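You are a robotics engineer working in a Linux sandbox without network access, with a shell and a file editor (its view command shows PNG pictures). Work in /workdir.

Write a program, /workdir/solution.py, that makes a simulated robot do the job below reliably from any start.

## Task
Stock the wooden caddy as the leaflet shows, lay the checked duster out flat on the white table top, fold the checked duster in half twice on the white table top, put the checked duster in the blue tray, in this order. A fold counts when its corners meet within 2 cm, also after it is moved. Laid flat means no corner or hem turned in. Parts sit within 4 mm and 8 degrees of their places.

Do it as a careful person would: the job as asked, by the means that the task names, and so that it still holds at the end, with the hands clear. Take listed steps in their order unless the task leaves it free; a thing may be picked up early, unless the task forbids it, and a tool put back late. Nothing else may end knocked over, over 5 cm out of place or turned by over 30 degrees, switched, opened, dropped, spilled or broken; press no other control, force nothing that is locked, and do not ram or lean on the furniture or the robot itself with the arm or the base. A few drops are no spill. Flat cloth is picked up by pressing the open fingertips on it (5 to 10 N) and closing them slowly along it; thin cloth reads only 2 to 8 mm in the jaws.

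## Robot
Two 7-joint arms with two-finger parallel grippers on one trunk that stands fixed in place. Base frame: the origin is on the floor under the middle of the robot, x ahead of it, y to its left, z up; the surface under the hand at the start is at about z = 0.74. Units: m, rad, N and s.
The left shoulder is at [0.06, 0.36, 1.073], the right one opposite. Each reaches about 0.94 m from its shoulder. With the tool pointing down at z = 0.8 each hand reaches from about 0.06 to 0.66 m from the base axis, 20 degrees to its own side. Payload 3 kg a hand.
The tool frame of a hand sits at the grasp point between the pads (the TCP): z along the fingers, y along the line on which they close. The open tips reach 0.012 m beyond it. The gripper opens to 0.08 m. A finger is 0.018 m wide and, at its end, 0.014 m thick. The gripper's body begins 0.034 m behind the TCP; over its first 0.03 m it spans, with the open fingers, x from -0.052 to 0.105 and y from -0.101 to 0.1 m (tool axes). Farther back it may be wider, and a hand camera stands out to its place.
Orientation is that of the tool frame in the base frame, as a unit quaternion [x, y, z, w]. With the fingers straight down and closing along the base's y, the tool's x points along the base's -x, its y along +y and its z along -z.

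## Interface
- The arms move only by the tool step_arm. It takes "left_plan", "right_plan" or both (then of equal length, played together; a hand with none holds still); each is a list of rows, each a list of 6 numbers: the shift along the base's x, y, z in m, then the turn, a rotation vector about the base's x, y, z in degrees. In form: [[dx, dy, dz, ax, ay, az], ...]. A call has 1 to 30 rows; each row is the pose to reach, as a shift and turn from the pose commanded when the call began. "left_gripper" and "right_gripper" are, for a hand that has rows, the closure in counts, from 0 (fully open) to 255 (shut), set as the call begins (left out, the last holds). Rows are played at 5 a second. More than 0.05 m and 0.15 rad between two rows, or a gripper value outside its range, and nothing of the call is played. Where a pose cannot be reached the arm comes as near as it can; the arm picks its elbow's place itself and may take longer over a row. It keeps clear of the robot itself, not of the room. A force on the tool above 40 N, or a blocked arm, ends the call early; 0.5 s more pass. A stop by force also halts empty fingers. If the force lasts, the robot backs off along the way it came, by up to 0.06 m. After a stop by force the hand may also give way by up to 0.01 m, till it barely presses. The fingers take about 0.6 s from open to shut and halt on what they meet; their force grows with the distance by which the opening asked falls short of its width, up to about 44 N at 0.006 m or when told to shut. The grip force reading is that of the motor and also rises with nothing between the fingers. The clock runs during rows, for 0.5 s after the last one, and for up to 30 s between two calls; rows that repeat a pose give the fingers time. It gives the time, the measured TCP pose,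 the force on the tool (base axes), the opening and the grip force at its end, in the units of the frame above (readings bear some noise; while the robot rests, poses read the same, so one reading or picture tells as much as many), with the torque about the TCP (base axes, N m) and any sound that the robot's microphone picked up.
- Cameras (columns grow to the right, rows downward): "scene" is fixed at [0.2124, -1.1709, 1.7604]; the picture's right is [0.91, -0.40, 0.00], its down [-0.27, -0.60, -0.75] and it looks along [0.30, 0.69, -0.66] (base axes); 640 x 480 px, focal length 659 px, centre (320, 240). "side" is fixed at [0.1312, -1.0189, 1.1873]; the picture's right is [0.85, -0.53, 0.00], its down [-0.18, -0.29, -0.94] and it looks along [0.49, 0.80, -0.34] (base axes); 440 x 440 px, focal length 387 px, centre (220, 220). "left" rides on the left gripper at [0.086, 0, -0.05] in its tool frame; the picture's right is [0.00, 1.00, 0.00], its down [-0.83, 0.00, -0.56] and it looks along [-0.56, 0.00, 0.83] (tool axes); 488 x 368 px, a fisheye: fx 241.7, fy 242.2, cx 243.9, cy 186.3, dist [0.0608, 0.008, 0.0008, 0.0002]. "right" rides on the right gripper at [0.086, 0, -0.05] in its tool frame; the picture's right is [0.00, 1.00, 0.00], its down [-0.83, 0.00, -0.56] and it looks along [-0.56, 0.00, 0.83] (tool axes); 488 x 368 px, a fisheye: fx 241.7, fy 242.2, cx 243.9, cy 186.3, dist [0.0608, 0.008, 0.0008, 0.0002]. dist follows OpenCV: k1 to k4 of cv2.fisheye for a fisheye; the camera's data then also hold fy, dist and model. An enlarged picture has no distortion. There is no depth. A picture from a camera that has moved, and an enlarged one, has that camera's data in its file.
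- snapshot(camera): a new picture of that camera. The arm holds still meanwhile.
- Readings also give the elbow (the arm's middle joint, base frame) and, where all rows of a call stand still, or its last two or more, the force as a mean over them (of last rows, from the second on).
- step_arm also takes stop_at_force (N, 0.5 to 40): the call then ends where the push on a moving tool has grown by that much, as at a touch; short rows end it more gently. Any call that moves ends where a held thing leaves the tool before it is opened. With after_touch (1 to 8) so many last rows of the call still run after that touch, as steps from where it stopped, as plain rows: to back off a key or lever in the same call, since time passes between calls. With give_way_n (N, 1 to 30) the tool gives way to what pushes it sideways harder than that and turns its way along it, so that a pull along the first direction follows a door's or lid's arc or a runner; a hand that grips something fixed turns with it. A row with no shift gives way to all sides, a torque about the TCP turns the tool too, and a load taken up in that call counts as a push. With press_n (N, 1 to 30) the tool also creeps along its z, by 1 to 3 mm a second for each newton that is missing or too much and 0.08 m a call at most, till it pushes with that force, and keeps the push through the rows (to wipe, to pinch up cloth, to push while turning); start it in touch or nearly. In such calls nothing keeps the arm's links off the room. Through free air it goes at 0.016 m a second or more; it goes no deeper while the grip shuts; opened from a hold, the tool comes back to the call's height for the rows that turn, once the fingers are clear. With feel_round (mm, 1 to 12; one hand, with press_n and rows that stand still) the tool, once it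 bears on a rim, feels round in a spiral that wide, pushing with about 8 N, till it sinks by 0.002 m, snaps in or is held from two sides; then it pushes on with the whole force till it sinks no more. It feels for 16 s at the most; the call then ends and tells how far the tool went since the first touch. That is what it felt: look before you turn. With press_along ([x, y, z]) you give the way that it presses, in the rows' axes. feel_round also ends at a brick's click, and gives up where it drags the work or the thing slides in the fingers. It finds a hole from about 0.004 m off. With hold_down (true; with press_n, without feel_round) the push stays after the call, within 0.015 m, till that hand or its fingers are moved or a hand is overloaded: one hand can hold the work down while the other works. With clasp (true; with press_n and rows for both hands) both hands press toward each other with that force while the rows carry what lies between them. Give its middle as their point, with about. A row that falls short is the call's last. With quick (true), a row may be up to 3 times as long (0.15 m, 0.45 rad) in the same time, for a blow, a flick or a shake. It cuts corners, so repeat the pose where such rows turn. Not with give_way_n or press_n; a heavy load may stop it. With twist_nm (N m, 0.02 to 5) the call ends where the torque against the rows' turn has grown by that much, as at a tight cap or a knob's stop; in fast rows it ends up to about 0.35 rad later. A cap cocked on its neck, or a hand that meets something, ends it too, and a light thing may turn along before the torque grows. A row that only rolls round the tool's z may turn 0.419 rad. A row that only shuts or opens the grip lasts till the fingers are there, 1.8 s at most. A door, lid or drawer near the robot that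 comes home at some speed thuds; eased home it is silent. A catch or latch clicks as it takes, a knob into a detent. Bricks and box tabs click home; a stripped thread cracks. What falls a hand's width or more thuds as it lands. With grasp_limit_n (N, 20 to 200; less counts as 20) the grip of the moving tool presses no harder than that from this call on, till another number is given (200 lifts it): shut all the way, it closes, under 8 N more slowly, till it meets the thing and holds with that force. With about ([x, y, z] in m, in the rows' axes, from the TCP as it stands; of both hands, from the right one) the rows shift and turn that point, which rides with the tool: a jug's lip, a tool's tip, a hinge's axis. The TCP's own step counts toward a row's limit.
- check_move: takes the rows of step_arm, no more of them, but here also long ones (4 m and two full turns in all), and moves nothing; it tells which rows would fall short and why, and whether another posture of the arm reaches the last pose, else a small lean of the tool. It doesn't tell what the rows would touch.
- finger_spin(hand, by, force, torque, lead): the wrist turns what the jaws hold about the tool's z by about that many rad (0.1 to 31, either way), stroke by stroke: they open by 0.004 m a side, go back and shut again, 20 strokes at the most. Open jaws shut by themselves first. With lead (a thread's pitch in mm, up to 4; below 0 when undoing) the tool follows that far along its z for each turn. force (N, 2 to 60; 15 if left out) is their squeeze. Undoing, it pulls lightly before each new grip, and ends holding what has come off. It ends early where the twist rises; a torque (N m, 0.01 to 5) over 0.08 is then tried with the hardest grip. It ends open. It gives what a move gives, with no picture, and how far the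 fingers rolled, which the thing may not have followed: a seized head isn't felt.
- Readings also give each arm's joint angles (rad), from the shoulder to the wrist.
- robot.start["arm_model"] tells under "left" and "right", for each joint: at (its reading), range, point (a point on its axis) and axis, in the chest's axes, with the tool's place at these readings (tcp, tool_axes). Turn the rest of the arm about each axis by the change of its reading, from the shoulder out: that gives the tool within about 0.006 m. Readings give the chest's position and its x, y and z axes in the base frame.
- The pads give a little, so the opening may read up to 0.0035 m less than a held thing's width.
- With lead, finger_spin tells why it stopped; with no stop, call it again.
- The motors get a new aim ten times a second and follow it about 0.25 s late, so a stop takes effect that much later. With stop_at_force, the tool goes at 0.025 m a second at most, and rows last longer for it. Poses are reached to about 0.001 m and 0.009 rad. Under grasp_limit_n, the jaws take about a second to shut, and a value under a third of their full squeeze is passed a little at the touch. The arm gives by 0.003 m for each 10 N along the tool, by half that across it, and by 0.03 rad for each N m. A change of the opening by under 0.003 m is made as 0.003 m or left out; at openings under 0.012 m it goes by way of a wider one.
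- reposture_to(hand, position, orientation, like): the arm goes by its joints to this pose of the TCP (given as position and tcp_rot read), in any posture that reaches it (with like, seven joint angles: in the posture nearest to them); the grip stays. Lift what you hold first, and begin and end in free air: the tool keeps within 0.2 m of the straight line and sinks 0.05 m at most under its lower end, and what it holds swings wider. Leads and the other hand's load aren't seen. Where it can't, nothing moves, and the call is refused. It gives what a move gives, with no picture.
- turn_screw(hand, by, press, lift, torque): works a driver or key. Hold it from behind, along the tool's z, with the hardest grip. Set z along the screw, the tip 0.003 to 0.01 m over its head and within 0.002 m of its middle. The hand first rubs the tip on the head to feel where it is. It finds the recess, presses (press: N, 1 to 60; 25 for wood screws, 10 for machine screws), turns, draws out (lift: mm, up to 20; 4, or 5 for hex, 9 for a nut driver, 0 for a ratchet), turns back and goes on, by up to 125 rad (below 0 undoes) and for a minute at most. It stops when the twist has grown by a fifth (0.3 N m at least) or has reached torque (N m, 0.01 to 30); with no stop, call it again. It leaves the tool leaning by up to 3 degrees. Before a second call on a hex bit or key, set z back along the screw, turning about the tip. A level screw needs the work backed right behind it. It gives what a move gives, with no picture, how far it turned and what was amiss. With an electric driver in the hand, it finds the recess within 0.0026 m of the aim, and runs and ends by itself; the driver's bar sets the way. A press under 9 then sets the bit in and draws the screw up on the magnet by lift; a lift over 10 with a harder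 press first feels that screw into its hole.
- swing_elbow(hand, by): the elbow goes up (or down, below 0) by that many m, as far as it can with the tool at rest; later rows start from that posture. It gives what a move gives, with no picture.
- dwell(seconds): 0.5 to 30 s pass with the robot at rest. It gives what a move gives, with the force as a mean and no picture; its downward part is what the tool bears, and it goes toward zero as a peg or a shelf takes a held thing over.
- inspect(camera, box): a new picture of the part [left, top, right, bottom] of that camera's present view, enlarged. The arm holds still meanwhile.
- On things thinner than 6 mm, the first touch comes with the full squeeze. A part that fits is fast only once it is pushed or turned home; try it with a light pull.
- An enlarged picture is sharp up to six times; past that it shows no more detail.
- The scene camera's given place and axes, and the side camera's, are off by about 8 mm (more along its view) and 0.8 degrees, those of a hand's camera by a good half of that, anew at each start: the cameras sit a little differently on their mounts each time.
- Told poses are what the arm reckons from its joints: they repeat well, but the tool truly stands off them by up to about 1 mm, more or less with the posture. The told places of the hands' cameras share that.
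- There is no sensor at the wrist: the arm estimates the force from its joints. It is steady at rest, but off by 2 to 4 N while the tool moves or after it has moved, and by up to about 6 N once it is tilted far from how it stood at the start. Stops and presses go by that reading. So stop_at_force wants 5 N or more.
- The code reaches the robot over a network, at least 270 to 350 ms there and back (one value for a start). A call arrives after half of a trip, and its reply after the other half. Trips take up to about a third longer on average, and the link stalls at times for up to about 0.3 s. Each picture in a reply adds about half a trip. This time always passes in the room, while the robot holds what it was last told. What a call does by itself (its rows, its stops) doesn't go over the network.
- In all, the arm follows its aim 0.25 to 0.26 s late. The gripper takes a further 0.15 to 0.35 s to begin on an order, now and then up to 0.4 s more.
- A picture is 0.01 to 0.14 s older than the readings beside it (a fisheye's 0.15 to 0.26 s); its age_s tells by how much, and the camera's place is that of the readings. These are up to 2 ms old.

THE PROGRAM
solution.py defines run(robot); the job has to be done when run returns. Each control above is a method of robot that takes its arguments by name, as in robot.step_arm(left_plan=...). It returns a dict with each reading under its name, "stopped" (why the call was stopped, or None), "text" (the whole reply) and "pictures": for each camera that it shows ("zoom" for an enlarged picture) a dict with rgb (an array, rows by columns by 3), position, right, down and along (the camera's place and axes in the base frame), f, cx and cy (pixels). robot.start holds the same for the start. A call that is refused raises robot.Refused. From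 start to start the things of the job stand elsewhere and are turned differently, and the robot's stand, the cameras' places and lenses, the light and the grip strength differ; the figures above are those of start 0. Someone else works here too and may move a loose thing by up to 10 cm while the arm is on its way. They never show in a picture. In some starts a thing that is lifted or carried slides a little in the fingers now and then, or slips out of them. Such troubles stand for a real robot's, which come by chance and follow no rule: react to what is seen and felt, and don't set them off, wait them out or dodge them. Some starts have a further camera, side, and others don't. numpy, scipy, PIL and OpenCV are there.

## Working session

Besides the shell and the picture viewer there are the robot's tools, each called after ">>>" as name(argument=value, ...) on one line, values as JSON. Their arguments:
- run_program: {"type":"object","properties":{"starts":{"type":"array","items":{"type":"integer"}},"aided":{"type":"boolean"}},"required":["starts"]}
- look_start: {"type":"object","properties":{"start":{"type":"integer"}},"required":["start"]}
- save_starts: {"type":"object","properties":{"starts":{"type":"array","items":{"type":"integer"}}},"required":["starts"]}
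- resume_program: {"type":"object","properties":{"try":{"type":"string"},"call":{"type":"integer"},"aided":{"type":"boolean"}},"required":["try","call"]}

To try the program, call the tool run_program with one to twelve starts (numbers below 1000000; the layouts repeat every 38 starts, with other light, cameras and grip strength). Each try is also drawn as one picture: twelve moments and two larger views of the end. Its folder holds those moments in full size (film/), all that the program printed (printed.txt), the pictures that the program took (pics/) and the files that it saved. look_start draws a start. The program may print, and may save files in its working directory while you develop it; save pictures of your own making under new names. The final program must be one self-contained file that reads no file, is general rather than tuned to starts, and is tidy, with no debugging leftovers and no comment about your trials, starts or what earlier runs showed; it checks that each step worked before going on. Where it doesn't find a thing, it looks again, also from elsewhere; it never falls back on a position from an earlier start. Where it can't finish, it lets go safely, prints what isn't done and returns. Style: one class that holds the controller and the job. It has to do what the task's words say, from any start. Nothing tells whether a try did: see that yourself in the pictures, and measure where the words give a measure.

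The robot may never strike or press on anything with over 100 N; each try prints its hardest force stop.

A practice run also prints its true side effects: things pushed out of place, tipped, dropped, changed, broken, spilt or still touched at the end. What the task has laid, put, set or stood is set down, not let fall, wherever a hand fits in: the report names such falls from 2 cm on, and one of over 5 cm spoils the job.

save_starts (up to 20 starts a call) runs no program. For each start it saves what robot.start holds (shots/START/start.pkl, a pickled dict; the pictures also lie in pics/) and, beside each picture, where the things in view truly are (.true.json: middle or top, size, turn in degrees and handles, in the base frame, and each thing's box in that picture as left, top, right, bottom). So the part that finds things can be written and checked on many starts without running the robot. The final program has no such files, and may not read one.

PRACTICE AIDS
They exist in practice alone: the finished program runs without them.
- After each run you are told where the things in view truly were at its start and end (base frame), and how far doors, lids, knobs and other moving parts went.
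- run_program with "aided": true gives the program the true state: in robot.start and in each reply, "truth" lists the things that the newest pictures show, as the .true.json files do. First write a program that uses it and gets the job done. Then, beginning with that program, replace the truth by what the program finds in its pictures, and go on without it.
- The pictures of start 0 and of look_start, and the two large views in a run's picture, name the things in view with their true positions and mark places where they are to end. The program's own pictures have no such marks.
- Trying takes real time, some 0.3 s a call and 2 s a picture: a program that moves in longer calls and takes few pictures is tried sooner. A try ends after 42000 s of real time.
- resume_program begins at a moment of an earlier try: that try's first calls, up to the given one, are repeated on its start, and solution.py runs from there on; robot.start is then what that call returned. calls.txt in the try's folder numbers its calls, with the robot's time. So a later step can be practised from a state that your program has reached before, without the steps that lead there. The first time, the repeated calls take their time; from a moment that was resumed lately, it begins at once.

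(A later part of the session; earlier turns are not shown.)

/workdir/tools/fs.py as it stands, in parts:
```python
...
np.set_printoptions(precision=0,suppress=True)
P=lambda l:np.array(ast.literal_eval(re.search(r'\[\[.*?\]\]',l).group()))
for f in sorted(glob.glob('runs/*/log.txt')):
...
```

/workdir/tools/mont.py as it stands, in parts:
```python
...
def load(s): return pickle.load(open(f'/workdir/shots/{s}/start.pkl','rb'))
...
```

```bash
cd /workdir && grep -n HOOK_DEPTH src_112/a_head.py; cat src/b_geometry.py | sed -n 330,598p
```

```text
68:HOOK_TILT, HOOK_INSET, HOOK_DEPTH = 0.25, 0.02, 0.02
        kinds[sides[:, :15]], kinds[cut] = kinds[sides[:, 15:16]], 0
        square[sides[:, 1]] = abs(tip[3] - np.pi / 2) < 0.45 and np.abs(marks[sides[:, 14:]].mean(1)).min() > 0.55
    runs = [list(run) for kind, run in itertools.groupby(np.roll(np.arange(len(outline)), -cut), kinds.item) if kind]
    return [(outline[run], square[[run[0], run[-1]]]) for run in runs]


def share_open(outline):
    """The share of the whole duster that an outline takes in."""
    return cv2.contourArea(np.float32(outline)) / np.prod(2 * DUSTER_HALF)


def holds_of(view, outline, marks, table):
    """Ways to take cloth with two hands, so that it hangs more open: by a hem, the more of it the better, or by tips."""
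    holds, share = [], share_open(outline)
    opened = share > 0.7 and within(table, TABLE_HALF + 0.002, outline).mean() > 0.9
    corners = corners_of(outline, DUSTER_HALF) if opened and share > 0.85 else rectangle(DUSTER_HALF)
    if opened and share > 0.96 * min(share_open(corners), 1):
        tucks = (length(outline - corners[:, None]).min(1) - 0.007).clip(0, 0.015)
        spots = corners + INSET * sum(unit(np.roll(corners, way, 0) - corners) for way in (1, -1))
        holds += [Hold(3 * share - 0.2 * (k % 2) + 70 * tucks[[k, k - 3]].sum(), spots[[k, k - 3]], 0.265 + 0.1 * (k % 2), True)
                  for k in range(4)]
    for points, square in hems_of(outline, marks):
        run = length(np.diff(points[::5], axis=0)).sum() + 0.014
        overhangs = ~within(table, TABLE_HALF - 0.008, points[[0, -1]])
        whole, square = np.abs(run - 2 * DUSTER_HALF).min() < 0.018 or overhangs.sum() == 1, square | (overhangs > overhangs[::-1])
        merit, square = 0.3 + 2.5 * run + 0.6 * square.sum() + 0.5 * whole, square & (whole or not square.all())
        spare = length(points[0] - points[-1]) - NARROWEST - INSET * square.sum()
        insets = np.where(square, INSET, min(spare / max(2 - square.sum(), 1), 0.055))
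        if spare > 0 and insets.min() > 0.006 and not overhangs.all():
            ends = [way[int(inset / 0.002) - 2:][:16] for way, inset in zip((points, points[::-1]), insets)]
            spots = [end[0] + side * INSET * unit(leftward(end[-1] - end[0])) for end, side in zip(ends, (1, -1))]
            hang = np.interp(run, [0.3, 0.33, 0.34, 0.4], [0.365, 0.365, 0.29, 0.265])
            holds.append(Hold(merit, np.array(spots), hang, opened and run > 0.295))
    for pair in itertools.combinations(tips_of(outline), 2):
        spots = np.array([to_base(tip[:3], [-0.04, 0.0]) for tip in pair])
        aside = (outline - pair[0][:2]) @ unit(leftward(pair[1] - pair[0]))
        span, overlap = length(spots[0] - spots[1]), min(aside.max(), -aside.min())
        if span > NARROWEST + overlap:
            weave = max(abs(stripes_along(view, *np.linspace(pair[0][:2], end, 7)[[1, -2]]))
                        for end in pair[1][:2] + np.outer([-0.05, 0.0, 0.05], leftward(pair[1] - pair[0])))
            merit = 1.25 + span - 0.2 * (pair[0][3] + pair[1][3]) - 2.5 * overlap + 0.7 * weave
            holds.append(Hold(merit, spots, np.interp(span, [0.27, 0.3, 0.42], [0.36, 0.28, 0.25]), False))
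    return holds


def sheet_fit(outline, half):
    """The place at which a rectangle of these half sides covers an outline and runs along most of it."""
    def rate(places, step):
        beyond = (np.abs(to_local(places[:, None], outline[::4])) - half).max(-1) / (step + 0.004)
        return np.exp(-beyond ** 2) - (beyond > 1)

    offsets = np.linspace(-0.05, 0.05, 11)
    places = grid(offsets, offsets, np.arange(0, np.pi, 0.05)) + [*(outline.min(0) + outline.max(0)) / 2, 0]
    return best_place(rate, places, 0.01, 0.001, length(half))[0]


def corners_of(outline, half):
    """The corners, anticlockwise, at which the four sides of a sheet meet; its first side spans half[0] twice."""
    outline = hull_line(outline)
    local = to_local(sheet_fit(outline, half), outline)
    local = (local - local.min(0)) / np.ptp(local, axis=0) - 0.5
    sides = [line_through(outline[(local @ way > 0) & (np.abs(local @ leftward(way)) < 0.8 * (local @ way))])
             for way in heading(np.arange(4) * np.pi / 2)]
    return np.array([crossing(sides[k], sides[k - 3]) for k in range(4)])


def lies_flat(outline, marks, slack):
    """Whether an outline is four whole, straight hems with their corners, give or take slack."""
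    corners = corners_of(outline, DUSTER_HALF)
    excess = length(corners - np.roll(corners, -1, 0)) - np.tile(2 * DUSTER_HALF, 2)
    ways = outline - along_sides(corners, 14)[:, None]
    misses, marks = length(ways).min(1), marks[length(ways).argmin(1)].reshape(-1, 4)[1:-1]
    print("  lies", np.round(np.r_[excess, misses[:4].max(), misses[4:-4].max()] * 1000), marks.mean(0).round(2))  # dev
    return (np.abs(excess - 0.002).max() < 0.012 + slack and misses.max() < 0.012 + slack / 4
            and (marks.mean(0)[:2] * marks.mean(0)[2:]).max() < -0.4)


def tracks_of(grip, rows):
    """Each hand's rows of x, y, yaw and z, as a grip (each hand's place in it) goes along rows."""
    return {hand: np.c_[to_base(rows[:, :3], place[:2]), rows[:, 2] + place[2], rows[:, 3]]
            for hand, place in grip.items()}


def ring_mean(image, inner, outer):
    """At each pixel, the mean of an image between two radii (in pixels)."""
    distance = length(level_grid((0, 0), outer + 1, 1, 0))
    ring = np.clip(np.minimum(outer - distance, distance - inner) + 0.5, 0, 1)
    return cv2.filter2D(image, -1, ring / ring.sum())


def circle(centre, radius, count=40):
    """Points on a level circle."""
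    return np.asarray(centre) + at_height(radius * heading(np.linspace(0, 2 * np.pi, count, endpoint=False)), 0.0)


def rim(centre, radius, count=40):
    """Short strokes (pairs of points) along a level circle."""
    points = circle(centre, radius, count)
    return np.stack([points, points + 0.01 * at_height(leftward(points - centre), 0.0)], 1)


def pose_of(part):
    """The pose of a part (or of many), with z along its axis and y level."""
    axis = unit(part.axis)
    across = at_height(leftward(heading(bearing(axis))), 0.0)
    pose = np.tile(np.eye(4), (*axis.shape[:-1], 1, 1))
    pose[..., :3, :] = np.stack([np.cross(across, axis), across, axis, part.spot], -1)
    return pose


def middle_of(part):
    """The middle of a part."""
    return part.spot + unit(part.axis) * part.shape.height / 2


def flipped(part):
    """A part turned end over end."""
    return part._replace(spot=2 * middle_of(part) - part.spot, axis=-unit(part.axis))


def stands(part):
    """Whether a part stands upright on the table."""
    return bool(part.axis[2] > 0.99 and part.spot[2] < TABLE_Z + 0.002)


def span_of(shape, held):
    """How wide a part with this pose in the tool frame is between the jaws."""
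    return shape.height * abs(held[1, 2]) + 2 * shape.radius * length(held[1, :2])


def grips_of(part):
    """Tool poses, in a part's own frame, that hold it by its side, each with its cost."""
    shape, grips = part.shape, []
    if stands(part):
        for lean in (0.0, 0.25, -0.25, 0.38, 0.5, -0.5, 0.62, -0.62, 0.75):
            grips.append((2 * abs(lean), tool_pose([0, 0, shape.grip], 0.0, (lean, 0.0))))
        for lean in np.outer([0.32, 0.44, 0.56, 0.69, 0.8, 0.87], [1, -1]).ravel():
            grips.append((2 + 2 * abs(lean), tool_pose([-0.006 * lean, 0, shape.grip + 0.002], 0.0, (lean, 0.0))))
        return grips
    for lean in np.outer([0.0, 0.3, 0.6, 0.7, 0.8, 1.57, 2.35, 2.45, 2.55], [1, -1]).ravel()[1:]:
        along = shape.height / 2 + 0.6 * np.cos(lean) * (shape.grip - shape.height / 2)
        grips.append((abs(abs(lean) - np.arccos(np.clip(part.axis[2], -1, 1))), tool_pose([0, 0, along], 0.0, (lean, 0.0))))
    return grips


def makeshift_grips(shape):
    """Grips, as grips_of gives them, that will do to move a lying part: slanted, askew or by its ends."""
    above = tool_pose([-0.006, 0, shape.height / 2], 0.0, (np.pi / 2, 0.0))
    return [(3 + 3 * abs(np.sin(2 * skew)) + abs(lean),
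             above @ rigid(Rotation.from_euler("ZY", [skew, lean]).as_matrix(), (0, 0, 0)))
            for skew, lean in grid(np.radians(np.arange(0, 360, 22.5)), [0.0, 0.3, 0.55, -0.45])]


def hull_of(part, margin=0.003):
    """Points that span a part (or each of many)."""
    points = np.vstack([circle([0, 0, up + np.sign(up - 0.01) * margin], radius + margin, 24)
                        for radius, up in part.shape.rims])
    pose = pose_of(part)
    return points @ np.swapaxes(pose[..., :3, :3], -1, -2) + pose[..., None, :3, 3]


def block_of(part):
    """A part as an obstacle."""
    rise, level, (_, radius, _, height, *_) = abs(part.axis[2]), length(part.axis[:2]), part.shape
    return block([*middle_of(part)[:2], bearing(part.axis)], (level * height / 2, (1 - rise) * radius),
                 middle_of(part)[2] + rise * height / 2 + level * radius, rise * radius)


def hull_of_block(obstacle, margin=0.003):
    """Points that span what stands of an obstacle above the table."""
    rounded = circle([0, 0, 0], obstacle[5] + margin, 12)[:, :2]
    outline = to_base(obstacle[:3], np.concatenate(along_sides(rectangle(obstacle[3:5]), 6)[:, None] + rounded))
    return np.vstack([at_height(outline, TABLE_Z), at_height(outline, obstacle[6] + margin)])


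def covered(view, hulls):
    """The pixels of a view that convex bodies, each given by points, take up."""
    mask = np.zeros(view["image"].shape[:2], np.uint8)
    for points in hulls:
        pixels = np.clip(np.round(project(view, points)), -5000, 5000).astype(np.int32)
        cv2.fillConvexPoly(mask, cv2.convexHull(pixels), 1)
    return mask > 0


def outline_match(views, silhouettes, parts):
    """Up to 1 for each of many parts: how well its outlines fill the silhouettes of views."""
    total, hulls = np.zeros(len(parts.spot)), hull_of(parts, 0.0)
    for view, layer in zip(views, silhouettes):
        for k, outline in enumerate(np.int32(4 * project(view, hulls) - 6)):
            mask = cv2.fillConvexPoly(np.zeros(layer.shape, np.uint8), cv2.convexHull(outline), 1, shift=4)
            total[k] += layer[mask > 0].sum()
    return total / max(sum(layer[layer > 0].sum() for layer in silhouettes), 1)


def edge_ways(image):
    """At each pixel, a vector at twice the angle of the edges about it, and as long (up to 1) as they are clear."""
    down, right = np.gradient(cv2.GaussianBlur(np.log(image.mean(-1) + 20), (0, 0), 2))
    down, right = (slope - cv2.GaussianBlur(slope, (0, 0), 6) for slope in (down, right))
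    sums = cv2.GaussianBlur(np.dstack([down ** 2 - right ** 2, -2 * down * right, down ** 2 + right ** 2]), (0, 0), 2)
    return np.nan_to_num(sums[..., :2] / (sums[..., 2:] + 2e-5))


def ridge_match(views, ways, spools):
    """Up to 1 for each of many spools: how well its ridges, rims and bore run along the edges of views."""
    strokes = np.vstack([rim([0, 0, up], SPOOL.radius - 0.002, 20) for up in np.linspace(0.003, 0.041, 7)])
    normals = at_height(unit(strokes[:, 0, :2]), 0.0)
    for up, radius in itertools.product((0.0, SPOOL.height), (SPOOL.radius, SPOOL.bore)):
        strokes = np.vstack([strokes, rim([0, 0, up], radius, 20)])
        normals = np.vstack([normals, np.tile([0.0, 0.0, np.sign(up - 0.01)], (20, 1))])
    pose, total, weight = pose_of(spools), 0.0, 0.0
    strokes = np.einsum("nij,mkj->nmki", pose[:, :3, :3], strokes) + pose[:, None, None, :3, 3]
    normals = np.einsum("nij,mj->nmi", pose[:, :3, :3], normals)
    for view, layer in zip(views, ways):
        facing = np.clip(3 * (unit(view["frame"][:3, 3] - strokes[:, :, 0]) * normals).sum(-1), 0, 1)
        doubled = heading(2 * bearing(np.diff(project(view, strokes), axis=2)[:, :, 0]))
        total += (facing * np.nansum(sample(view, strokes[:, :, 0], layer) * doubled, -1)).sum(1)
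        weight += facing.sum(1)
    return total / weight


def best_place(rate, places, step, finest, size):
    """Search from places, about step apart, for the one that rate(places, step) likes best.

    rate gives a row of marks for each place. Gives the place and its marks.
    """
    while True:
        marks = rate(places, step)
        order = np.argsort(-marks.sum(1))
        if step < finest:
            return places[order[0]], marks[order[0]]
        step /= 1.6
        nearby = grid(*[np.linspace(-step, step, 4)] * 3) / [1, 1, size]
        places = (places[order[:16], None] + nearby).reshape(-1, 3)


def fit_edges(view, strokes, pose, freedom, reaches=(6, 4, 2.5, 2)):
    """Move a body till its edges, given as strokes in its own frame, lie on those of a view.

    freedom tells how far it may shift along and turn about its own axes; reaches are in pixels.
    Gives its pose and the share of the strokes in sight that lie on an edge.
    """
    image, free = view["image"] - 0.55 * view["image"].mean(-1, keepdims=True), np.flatnonzero(freedom)

    def posed(amounts):
        change = np.zeros(6)
        change[free] = amounts * np.asarray(freedom)[free]
        return pose @ rigid(Rotation.from_rotvec(change[3:]).as_matrix(), change[:3])

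    def misses(amounts, points, edges, normals):
        return np.r_[((project(view, transform(posed(amounts), points)) - edges) * normals).sum(1), 0.3 * amounts]

    amounts = np.zeros(len(free))
    for reach in reaches:
        pixels, ticks = project(view, transform(posed(amounts), strokes)), np.arange(-reach, reach + 0.1, 0.25)
        normals = unit(leftward(pixels[:, 1] - pixels[:, 0]))
        ahead, behind = (cv2.remap(image, np.float32(pixels[:, :1] + (ticks + way)[:, None] * normals[:, None]),
                                   None, cv2.INTER_LINEAR, borderValue=(np.nan,) * 4) for way in (1.0, -1.0))
        steps = length(ahead - behind)
        seen, steps = np.isfinite(steps).all(1), np.nan_to_num(steps)
        peaks = ticks[steps.argmax(1)]
        weights = np.maximum(steps - 0.7 * steps.max(1, keepdims=True), 0) * (np.abs(ticks - peaks[:, None]) < 1.6)
        edges = pixels[:, 0] + (weights @ ticks / (weights.sum(1) + 1e-9))[:, None] * normals
        clear = seen & (steps.max(1) > 3.5) & (np.abs(peaks) < reach)
        best = least_squares(misses, amounts, args=(strokes[clear, 0], edges[clear], normals[clear]),
                             loss="cauchy", f_scale=reach / 8, max_nfev=20)
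        amounts = best.x
    return posed(amounts), (np.abs(best.fun[:clear.sum()]) < 0.7).sum() / max(seen.sum(), 0.3 * len(strokes))
```

```bash
cd /workdir && cat > tools/wv.py <<'EOF'
# wv.py MINRUN: per check of the twice folded duster: true spread (3D, xy), weave, excess
import sys,re,glob,pickle,numpy as np
for f in sorted(glob.glob('runs/*/log.txt')):
    if int(f[5:8])<int(sys.argv[1]): continue
    n=None
    for l in open(f):
        if l.startswith('  DUSTER'): n=int(l.split()[1])
        elif l.startswith('  excess'): ex=np.round([float(x) for x in re.findall(r'-?[\d.]+',l)]).astype(int)
        elif l.startswith('  weave') and n:
            D=np.array(pickle.load(open(f[:-7]+'dust%02d.pkl'%n,'rb'))['truth']['own_corners'])*1000
            w=[float(x) for x in re.findall(r'0\.\d+',l)]
            print(f[5:17],n,'3D %.0f xy %.0f'%(np.linalg.norm(D[:,None]-D,axis=-1).max(),np.linalg.norm((D[:,None]-D)[...,:2],axis=-1).max()),'weave %.2f %.2f'%tuple(w),ex)
EOF
python3 tools/wv.py 90; grep -n "def stripes_along" -A14 src/b_geometry.py
```

```text
101_start190 17 3D 15 xy 14 weave 0.99 0.96 [6 4 2 6]
101_start195 19 3D 17 xy 13 weave 0.92 0.94 [8 5 0 4]
101_start195 23 3D 14 xy 9 weave 0.99 0.94 [1 1 5 7]
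101_start199 23 3D 30 xy 29 weave 0.81 0.75 [7 6 6 7]
101_start201 19 3D 8 xy 7 weave 0.93 0.95 [1 2 5 7]
101_start201 23 3D 8 xy 8 weave 0.91 0.95 [ 6  6 -1  4]
101_start226 39 3D 17 xy 16 weave 0.97 0.91 [7 3 0 6]
101_start226 44 3D 18 xy 17 weave 0.95 0.82 [-2  5 11  4]
107_start232 14 3D 17 xy 16 weave 0.99 0.93 [5 6 5 2]
107_start232 21 3D 17 xy 16 weave 1.00 0.89 [5 2 7 8]
107_start235 14 3D 18 xy 18 weave 0.93 0.93 [-1  5  3  7]
107_start235 18 3D 186 xy 186 weave 0.93 0.89 [1 4 1 9]
107_start240 11 3D 9 xy 4 weave 0.98 0.95 [1 4 5 5]
312:def stripes_along(view, start, end):
313-    """The duster's stripes about a line, as a complex number.
314-
315-    Its size, up to about 1, tells how well they run along the line, and its angle where a red one lies to the left.
316-    """
317-    offsets = CHECK * np.arange(-7.5, 8) / 8
318-    points = np.linspace(start, end, 40) + offsets[:, None, None] * unit(leftward(end - start))
319-    tones = np.nan_to_num(redness(sample(view, at_height(points, TABLE_Z + 0.004))))
320-    return (tones.mean(1) * np.exp(2j * np.pi * offsets / CHECK)).mean() / (0.45 * tones.std() + 1e-6)
321-
322-
323-def hems_of(outline, marks):
324-    """The stretches of hem in an outline: their points, and at which of their two ends they meet another squarely."""
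325-    kinds = np.round(ndimage.median_filter(marks, 21, mode="wrap")).clip(-1, 1)
326-    square, cut = np.zeros(len(outline), bool), 0Traceback (most recent call last):
  File "/workdir/tools/wv.py", line 12, in <module>
    print(f[5:17],n,'3D %.0f xy %.0f'%(np.linalg.norm(D[:,None]-D,axis=-1).max(),np.linalg.norm((D[:,None]-D)[...,:2],axis=-1).max()),'weave %.2f %.2f'%tuple(w),ex)
                                                                                                                                      ~~~~~~~~~~~~~~~~~^~~~~~~~~
TypeError: not enough arguments for format string
```

```bash
cd /workdir && sed -i "s/r'0\\\\.\\\\d+'/r'[01]\\\\.\\\\d+'/" tools/wv.py && python3 tools/wv.py 107
```

```text
107_start232 14 3D 17 xy 16 weave 0.99 0.93 [5 6 5 2]
107_start232 21 3D 17 xy 16 weave 1.00 0.89 [5 2 7 8]
107_start235 14 3D 18 xy 18 weave 0.93 0.93 [-1  5  3  7]
107_start235 18 3D 186 xy 186 weave 0.93 0.89 [1 4 1 9]
107_start240 11 3D 9 xy 4 weave 0.98 0.95 [1 4 5 5]
107_start240 15 3D 12 xy 7 weave 1.02 0.94 [1 5 1 3]
107_start242 12 3D 12 xy 11 weave 0.96 0.91 [ 2 -1  5  7]
107_start243 14 3D 12 xy 8 weave 0.97 0.95 [7 5 1 1]
107_start243 20 3D 9 xy 8 weave 1.01 0.93 [4 6 2 2]
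107_start245 14 3D 17 xy 17 weave 0.96 0.94 [ 5 10  1  0]
107_start245 20 3D 14 xy 14 weave 0.96 0.94 [ 0 -1  9 11]
107_start249 11 3D 30 xy 23 weave 0.95 0.92 [ 4 -1 11  7]
107_start249 46 3D 29 xy 29 weave 0.95 0.82 [4 9 3 4]
107_start249 53 3D 31 xy 28 weave 0.92 0.78 [8 5 3 8]
107_start250 10 3D 12 xy 10 weave 0.96 0.93 [3 1 1 7]
107_start250 15 3D 9 xy 7 weave 0.99 0.94 [5 7 4 1]
107_start255 16 3D 14 xy 13 weave 0.97 0.86 [5 4 4 1]
107_start255 21 3D 16 xy 15 weave 0.94 0.77 [0 2 1 4]
112_start191 14 3D 7 xy 7 weave 0.94 0.94 [1 1 4 6]
112_start191 18 3D 10 xy 10 weave 0.94 0.92 [ 4  5 -1  0]
112_start241 16 3D 9 xy 9 weave 0.98 0.93 [3 7 1 1]
112_start241 22 3D 10 xy 10 weave 0.96 0.93 [0 4 1 3]
112_start266 32 3D 11 xy 10 weave 0.96 0.94 [6 6 4 2]
112_start266 37 3D 208 xy 208 weave 0.92 0.79 [ 3  3 -6 10]
112_start268 13 3D 24 xy 22 weave 0.94 0.93 [8 6 3 9]
112_start268 20 3D 22 xy 19 weave 0.93 0.91 [-5  7  5  8]
112_start269 18 3D 11 xy 8 weave 0.93 0.94 [4 5 0 2]
112_start269 22 3D 12 xy 10 weave 0.94 0.92 [5 5 0 2]
112_start270 31 3D 18 xy 14 weave 0.95 0.92 [4 6 2 2]
112_start270 35 3D 27 xy 21 weave 0.97 0.93 [-1  2  1  2]
112_start271 19 3D 9 xy 6 weave 0.94 0.94 [4 5 1 3]
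112_start271 24 3D 6 xy 4 weave 0.93 0.93 [1 2 1 6]
112_start272 15 3D 13 xy 13 weave 0.87 0.86 [7 7 5 4]
112_start272 21 3D 15 xy 15 weave 0.95 0.79 [4 5 5 5]
112_start273 20 3D 18 xy 17 weave 0.92 0.82 [6 7 3 8]
112_start273 25 3D 19 xy 18 weave 0.94 0.94 [ 9  8 -3  8]
114_start268 11 3D 29 xy 28 weave 0.78 0.75 [2 5 2 8]
114_start268 32 3D 17 xy 16 weave 0.99 0.92 [8 7 2 0]
114_start268 38 3D 20 xy 19 weave 0.97 0.87 [-1  1 10  6]
115_start268 11 3D 55 xy 52 weave 0.87 0.81 [ 7  9  4 -4]
```

```bash
cd /workdir && cat > tools/ly.py <<'EOF'
# ly.py MINRUN: layer-ordered corner offsets (u: outward along fold 2, v: outward along fold 1, z) after fold 2, before and after stow
import sys,re,ast,glob,pickle,numpy as np,cv2
P=lambda l:np.array(ast.literal_eval(re.search(r'\[\[.*?\]\]',l).group()))
def load(f,n):
    d=pickle.load(open(f[:-7]+'dust%02d.pkl'%n,'rb')); return np.array(d['truth']['own_corners'])*1000,d['state']['table'][2],np.array(d['outline'],float)*1000
def rot(y): return np.array([[np.cos(y),-np.sin(y),0],[np.sin(y),np.cos(y),0],[0,0,1]])
def show(f,n,order,sign):
    D,y,O=load(f,n); a=np.radians(cv2.minAreaRect(np.float32(O))[2]); y=y+(a-y+np.pi/4)%(np.pi/2)-np.pi/4
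    L=(D-[*O.mean(0),740])@rot(y); L=L[order]*[sign,np.sign(L[:,1].mean()),1]; L[:,:2]-=L[0,:2]
    return L
S=[]
for f in sorted(glob.glob('runs/*/log.txt')):
    if int(f[5:8])<int(sys.argv[1]): continue
    n=0; near={}; k=None; res={}
    for l in open(f):
        if l.startswith('  DUSTER'): n=int(l.split()[1])
        if l.startswith('  P start'):
            m=P(l)[:,0].max(); k='1' if m>360 else '2' if m>250 else 's'
            D,y,_=load(f,n); x=(D@rot(y))[:,0]; near[k]=x<x.mean()
            if k=='2' and '1' in near: order=np.argsort([[0,3],[1,2]][int(a)][int(b)] for a,b in zip(near['1'],near['2'])) if 0 else np.argsort([[[0,3],[1,2]][int(a)][int(b)] for a,b in zip(near['1'],near['2'])])
            if k=='s' and '2' in res: res['b']=show(f,n,order,-1)
        if l.startswith('  weave') and '1' in near and '2' in near:
            res[k]=show(f,n,order,1 if k=='2' else -1)
            T=lambda L:'u%3d%4d%4d v%3d%4d%4d z%3d%3d%3d%3d <%2d>'%(*L[1:,0].round(),*L[1:,1].round(),*L[:,2].round(),round(np.linalg.norm(L[:,None]-L,axis=-1).max()))
            if k=='2': print('\n'+f[5:17].replace('start',''),T(res['2']),end='')
            else:
                print(' |',T(res['s']),end='')
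                if np.abs(res['s']).max()<60: S.append([res['2'],res['b'],res['s']])
S=np.array(S); print()
for name,X in (('fold2',S[:,0]),('turn',S[:,1]-S[:,0]),('stow',S[:,2]-S[:,1]),('end',S[:,2])): print(name,'mean',X.mean(0).T.round(1).tolist(),'sd',X.std(0).T.round(1).tolist())
EOF
python3 tools/ly.py 101
```

```text
101_190 u  8   7   1 v  9  13  11 z  7 11 11 15 <15>
101_195 u  4   7   2 v -2  -1 -13 z  1  2 10 12 <17> | u  7   7   3 v -1   0  -8 z  5  7 15 16 <14>
101_199 u-11  -1 -21 v 15  17  20 z  1  1  2  7 <30>
101_201 u  5   7   6 v  4   0  -3 z  1  2  3  5 < 8> | u  5   7   6 v  3  -1  -3 z  5  7  8 10 < 8>
101_226 u  2   7  -6 v -3  -4   4 z  1  2  3 11 <17> | u 10  10  -4 v -4  -4   5 z  5  5  7 11 <18>
107_232 u  5   2  -4 v-12  -1   1 z  2  2  5  9 <17> | u 11   5   1 v-12  -1   0 z  8  5 10 11 <17>
107_235 u  3  14   5 v  2 -11 -11 z  1  3  3  6 <18> | u129 142 135 v131 121 120 z  5  6  5  8 <186>
107_240 u  2   4   0 v  2   0   2 z  1  2  3 10 < 9> | u  1   0  -3 v -2   1   4 z  5  6  7 16 <12>
107_242 u  1   8   1 v -1   1  -7 z  1  2 10 10 <12>
107_243 u  1   6  -2 v  1   0   0 z  1  2  9 13 <12> | u  4   7   0 v  2   1   3 z  5  6 10 12 < 9>
107_245 u -1  16  10 v  1  -1  -6 z  1  4  1 13 <17> | u  0  14   6 v -1  -2  -4 z  8  9  9 17 <14>
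107_249 u -7  14  -7 v -8  -1  -6 z  1  2 22 30 <30>
107_249 u-13   6 -10 v-17   5   6 z  1  2  1 16 <29> | u -4  13  -5 v-19   3   9 z  5  6 16 21 <31>
107_250 u  3   9   6 v -2  -1  -9 z  2  3  4  8 <12> | u  5   7   5 v -2   1  -5 z  8  9 12 13 < 9>
107_255 u -1   3 -10 v  6   8   6 z  1  2  3  9 <14> | u  3   2 -11 v  4   7   9 z  5  6  8 12 <16>
112_191 u  3   0  -4 v  1   2   0 z  3  6  7  8 < 7> | u  5   4  -5 v -1   1   2 z  5  9 10 11 <10>
112_241 u -2   1  -5 v -9  -6  -4 z  1  3  4  7 < 9> | u  0   0   5 v -8  -6  -9 z  8  8 10 11 <10>
112_266 u  3  -3  -6 v -5   1   0 z  1  2  2  5 <11> | u159 154 150 v133 140 139 z  5  5  6  8 <208>
112_268 u -1   0 -13 v 22   9   7 z  1  1 21 13 <24> | u -1  -2 -17 v 16   6   7 z  5  5 19 16 <22>
112_269 u  2   0  -6 v  0   3   2 z  1  3  4 10 <11> | u  7   4  -2 v -3   2   2 z  5  6  7 13 <12>
112_270 u  0   0 -14 v  0  -3   1 z  1 10 11 12 <18> | u 12  13   3 v 12  16  20 z  5 19 22 22 <27>
112_271 u  2   0  -3 v  3  -1  -1 z  1  7  8  9 < 9> | u  2  -1  -2 v  2   0   1 z  8 12 13 14 < 6>
112_272 u  2  -7  -8 v -3   6  -5 z  1  2  3  9 <13> | u  6  -4  -6 v -4   7  -1 z  5  5  7 12 <15>
112_273 u  3   7   0 v -2 -16 -12 z  1  4  7  8 <18> | u  2  10  -2 v -2 -15  -7 z  5  8 12 11 <19>
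114_268 u  0  -3 -19 v 22  20  21 z  1  1 14  8 <29>
114_268 u  0   7  -8 v -1  -7  -2 z  4  5 13 19 <17> | u -1  11  -8 v -1  -9  -3 z  9 10 16 22 <20>
115_268 u  4  -9  -4 v-52 -27  -6 z  1 20  6  4 <55>
fold2 mean [[0.0, 1.0, 3.9, -3.7], [0.0, -0.5, -0.5, -1.4], [1.4, 3.4, 6.3, 10.6]] sd [[0.0, 3.9, 4.8, 6.3], [0.0, 7.5, 5.5, 5.5], [0.8, 2.2, 4.8, 3.2]]
turn mean [[0.0, 0.6, 0.4, 0.5], [0.0, -0.1, 0.1, 0.4], [-1.6, -0.9, -0.7, -0.7]] sd [[0.0, 2.1, 2.4, 2.8], [0.0, 1.5, 1.4, 1.5], [3.1, 2.4, 3.0, 1.4]]
stow mean [[0.0, 2.5, 1.4, 1.4], [0.0, -0.4, 0.7, 2.1], [6.2, 5.4, 5.9, 4.4]] sd [[0.0, 3.0, 2.5, 3.2], [0.0, 2.7, 3.6, 3.7], [3.2, 3.4, 4.1, 2.5]]
end mean [[0.0, 4.0, 5.7, -1.9], [0.0, -1.0, 0.3, 1.2], [6.0, 7.8, 11.5, 14.3]] sd [[0.0, 4.3, 5.2, 5.9], [0.0, 7.4, 6.3, 6.8], [1.5, 3.3, 4.2, 3.8]]
```

```bash
cd /workdir && sed -n 285,312p src/b_geometry.py; cat tools/seq.py tools/lib.py; cd tools && R=0.14 python3 seq.py 4 400 112_start268 13 112_start268 20 114_start268 38 107_start249 11 112_start270 35 112_start273 25 112_start271 24 112_start241 22
```

```text
    A tip with square sides is taken to be where they meet, for a cream check there is not in the outline.
    """
    ahead, behind = (unit(np.roll(outline, -reach, 0) - outline) for reach in (25, -25))
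    angles, tips = (bearing(behind) - bearing(ahead)) % (2 * np.pi), []
    for k in np.flatnonzero((angles == ndimage.minimum_filter1d(angles, 51, mode="wrap")) & (angles < 2.35)):
        sides = [line_through(outline[(k + way * np.arange(9, 42)) % len(outline)]) for way in (1, -1)]
        corner, cosine = crossing(*sides), sides[0][1] @ sides[1][1]
        if abs(cosine) < 0.4 and length(corner - outline[k]) < 0.02:
            tips.append([*corner, bearing(-sides[0][1] - sides[1][1]), np.arccos(cosine)])
        else:
            tips.append([*outline[k], bearing(-ahead[k] - behind[k]), angles[k]])
    return np.reshape(tips, (-1, 4))


def hem_marks(view, outline):
    """Along an outline: about 1 on a red hem, -1 on a cream one, and unsteady on a fold.

    The first stripe runs along every hem at the same distance from it.
    """
    ways = ndimage.uniform_filter1d(np.roll(outline, -9, 0) - np.roll(outline, 9, 0), 9, axis=0, mode="wrap")
    places = np.c_[ndimage.uniform_filter1d(outline, 17, axis=0, mode="wrap"), bearing(ways)]
    patch = CHECK * grid(np.arange(-3.5, 4) / 8, np.arange(1, 13) / 12)
    points = at_height(to_base(places[:, None], patch), TABLE_Z + 0.004)
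    tones = np.nan_to_num(sample(view, points, redness(view["image"])))
    return (tones * np.cos(2 * np.pi * (patch[:, 1] - HEM_STRIPE) / CHECK)).mean(1) / (0.45 * tones.std() + 1e-6)


def stripes_along(view, start, end):
# seq.py cols size run k... : top views at one scale, with the pinches that followed
exec(open('/workdir/tools/lib.py').read())
import re,os
cols,size=int(sys.argv[1]),int(sys.argv[2]); ims=[]; R=float(os.environ.get('R',0.28))
for a in sys.argv[3:]:
    if not a.isdigit(): r='/workdir/runs/'+a; log=open(r+'/log.txt').read(); continue
    d=undump(r+'/dust%02d.pkl'%int(a)); O=d['outline']; c=(O.min(0)+O.max(0))/2; st=2*R/size
    im=topshow(sample(d['views'][-1],level_grid(c,R,st,TABLE_Z+0.003))*1.2); n=len(im)
    px=lambda p:tuple(np.int32(np.round((n-1)/2-(np.array(p)[1::-1]-c[::-1])/st)).tolist())
    if d['truth']:
        for k,p in enumerate(d['truth']['own_corners']): cv2.circle(im,px(p),3,(0,255,0) if k%2 else (0,160,255),-1)
    seg=log.split('  DUSTER %d '%int(a))[1].split('  DUSTER')[0]
    for l in [l for l in seg.split('\n') if 'press_n' in l][:1]:
        for p in re.findall(r' p(\[.*?\])',l): cv2.circle(im,px(eval(p)),6,(0,0,255),2)
    cv2.putText(im,r.split('start')[1]+'.'+a+' '+' '.join(re.findall(r'taut (\S+)',seg)+re.findall(r'  act (\S+)',seg)),(2,14),0,0.5,(255,0,255),2); ims.append(cv2.resize(im,(size,size)))
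montage(ims,cols,'/workdir/view/a.png')
import sys,glob,types,pickle,time; sys.path.insert(0,'/workdir/tools')
import numpy as np, cv2
import truth as TR
from mont import grid as montage, L
np.set_printoptions(precision=4,suppress=True,linewidth=170)
exec(''.join(open(f).read() for f in sorted(glob.glob('/workdir/src/[a-y]_*.py'))))
def job(s):
    return Job(types.SimpleNamespace(start=TR.load(s)))
def start_views(j): return [j.view_of(p,c) for c,p in j.robot.start['pictures'].items()]
def u8(im): return np.nan_to_num(im).clip(0,255).astype(np.uint8)
def topshow(im): return np.ascontiguousarray(u8(im).swapaxes(0,1)[::-1,::-1])
def unpack(x):
    if isinstance(x,dict): return {k:(v.astype(np.float32) if k in('image','whole') else unpack(v)) for k,v in x.items()}
    if isinstance(x,(list,tuple)): return [unpack(v) for v in x]
    return x
def undump(p): return unpack(pickle.load(open(p,'rb')))
class Fake:
    """kinematic stand-in for the robot"""
    class Refused(Exception): pass
    def __init__(s,n): s.start=TR.load(n); s.job=None; s.n=0
    def put(s,h,q):
        T=s.job.flange(h,q[None])[0]; return {h+'_position':T[:3,3],h+'_tcp_rot':Rotation.from_matrix(T[:3,:3]).as_quat(),h+'_joint angles':q,'stopped':None,'text':''}
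    def reposture_to(s,hand,like,**k): s.n+=1; return s.put(hand,np.array(like))
    def snapshot(s,camera): return {'pictures':{camera:s.start['pictures'][camera]}}
    def step_arm(s,**a):
        r={}
        for h in HANDS:
            if h+'_plan' in a:
                q=s.job.joints(h)[None]; T=s.job.aim[h]
                for row in a[h+'_plan']:
                    q,ok=s.job.solve(h,q,rigid(Rotation.from_rotvec(row[3:],degrees=True).as_matrix()@T[:3,:3],T[:3,3]+row[:3])[None],3)
                r.update(s.put(h,q[0]))
                if h+'_gripper' in a: r[h+'_gripper_width']=max(0.003,0.08*(1-a[h+'_gripper']/255))
        return r
def fake(n):
    r=Fake(n); r.job=Job(r); return r.job

def recal(j,S,more=()):
    for h in HANDS:
        V,c=S[h]; j.mount[h]=np.eye(4)
        for v in V: j.remount(v)
        j.fit_mount(h,V,j.track_features(V,c))
    for v in [*S['survey'],*more]: j.remount(v)

def truth_job(s):
    j=fake(s); T=TR.things(s); V=start_views(j)
    def pl(n):
        t=TR.get(T,n); return np.array([*t.get('centre',t.get('top'))[:2],np.radians(t['yaw']+90)])
    j.table=pl('white table top'); j.tray=pl('tray'); j.find_leaflet(V)
    for h in HANDS: j.park(h)
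    j.caddy=pl('wooden caddy')
    for t in T:
        for sh in (SPOOL,POT,ROLL):
            if sh.name in t['name']: j.loose.append(Part(t['name'].split()[0],sh,at_height(t['centre'],TABLE_Z)))
    j.T=T
    return j
exec(open('/workdir/dev/hook.py').read())
def pic_view(j,f):
    import json
    p=json.load(open(f[:-4]+'.json')); p['rgb']=L(f); cam=f.split('_')[-1][:-4]
    if cam in HANDS:
        told=rigid(np.transpose([p[a] for a in ('right','down','along')]),p['position']); s=j.robot.start; q=s['pictures'][cam]
        t0=rigid(np.transpose([q[a] for a in ('right','down','along')]),q['position']); T=told@np.linalg.inv(t0)@rigid(Rotation.from_quat(s[cam+'_tcp_rot']).as_matrix(),s[cam+'_position'])
        j.readings[cam+'_position']=T[:3,3]; j.readings[cam+'_tcp_rot']=Rotation.from_matrix(T[:3,:3]).as_quat()
        j.readings[cam+'_joint angles']=j.trace(cam,T[None,None],np.zeros(1))[0][0,0]; j.readings[OTHER[cam]+'_joint angles']=j.rest[OTHER[cam]]
    return j.view_of(p,cam)
def run_job(r,name='state'):
    j=fake(int(r.split('start')[-1])%38); d=pickle.load(open(r+'/%s.pkl'%name,'rb')); restore(j,d.get('state',d)); return j
```

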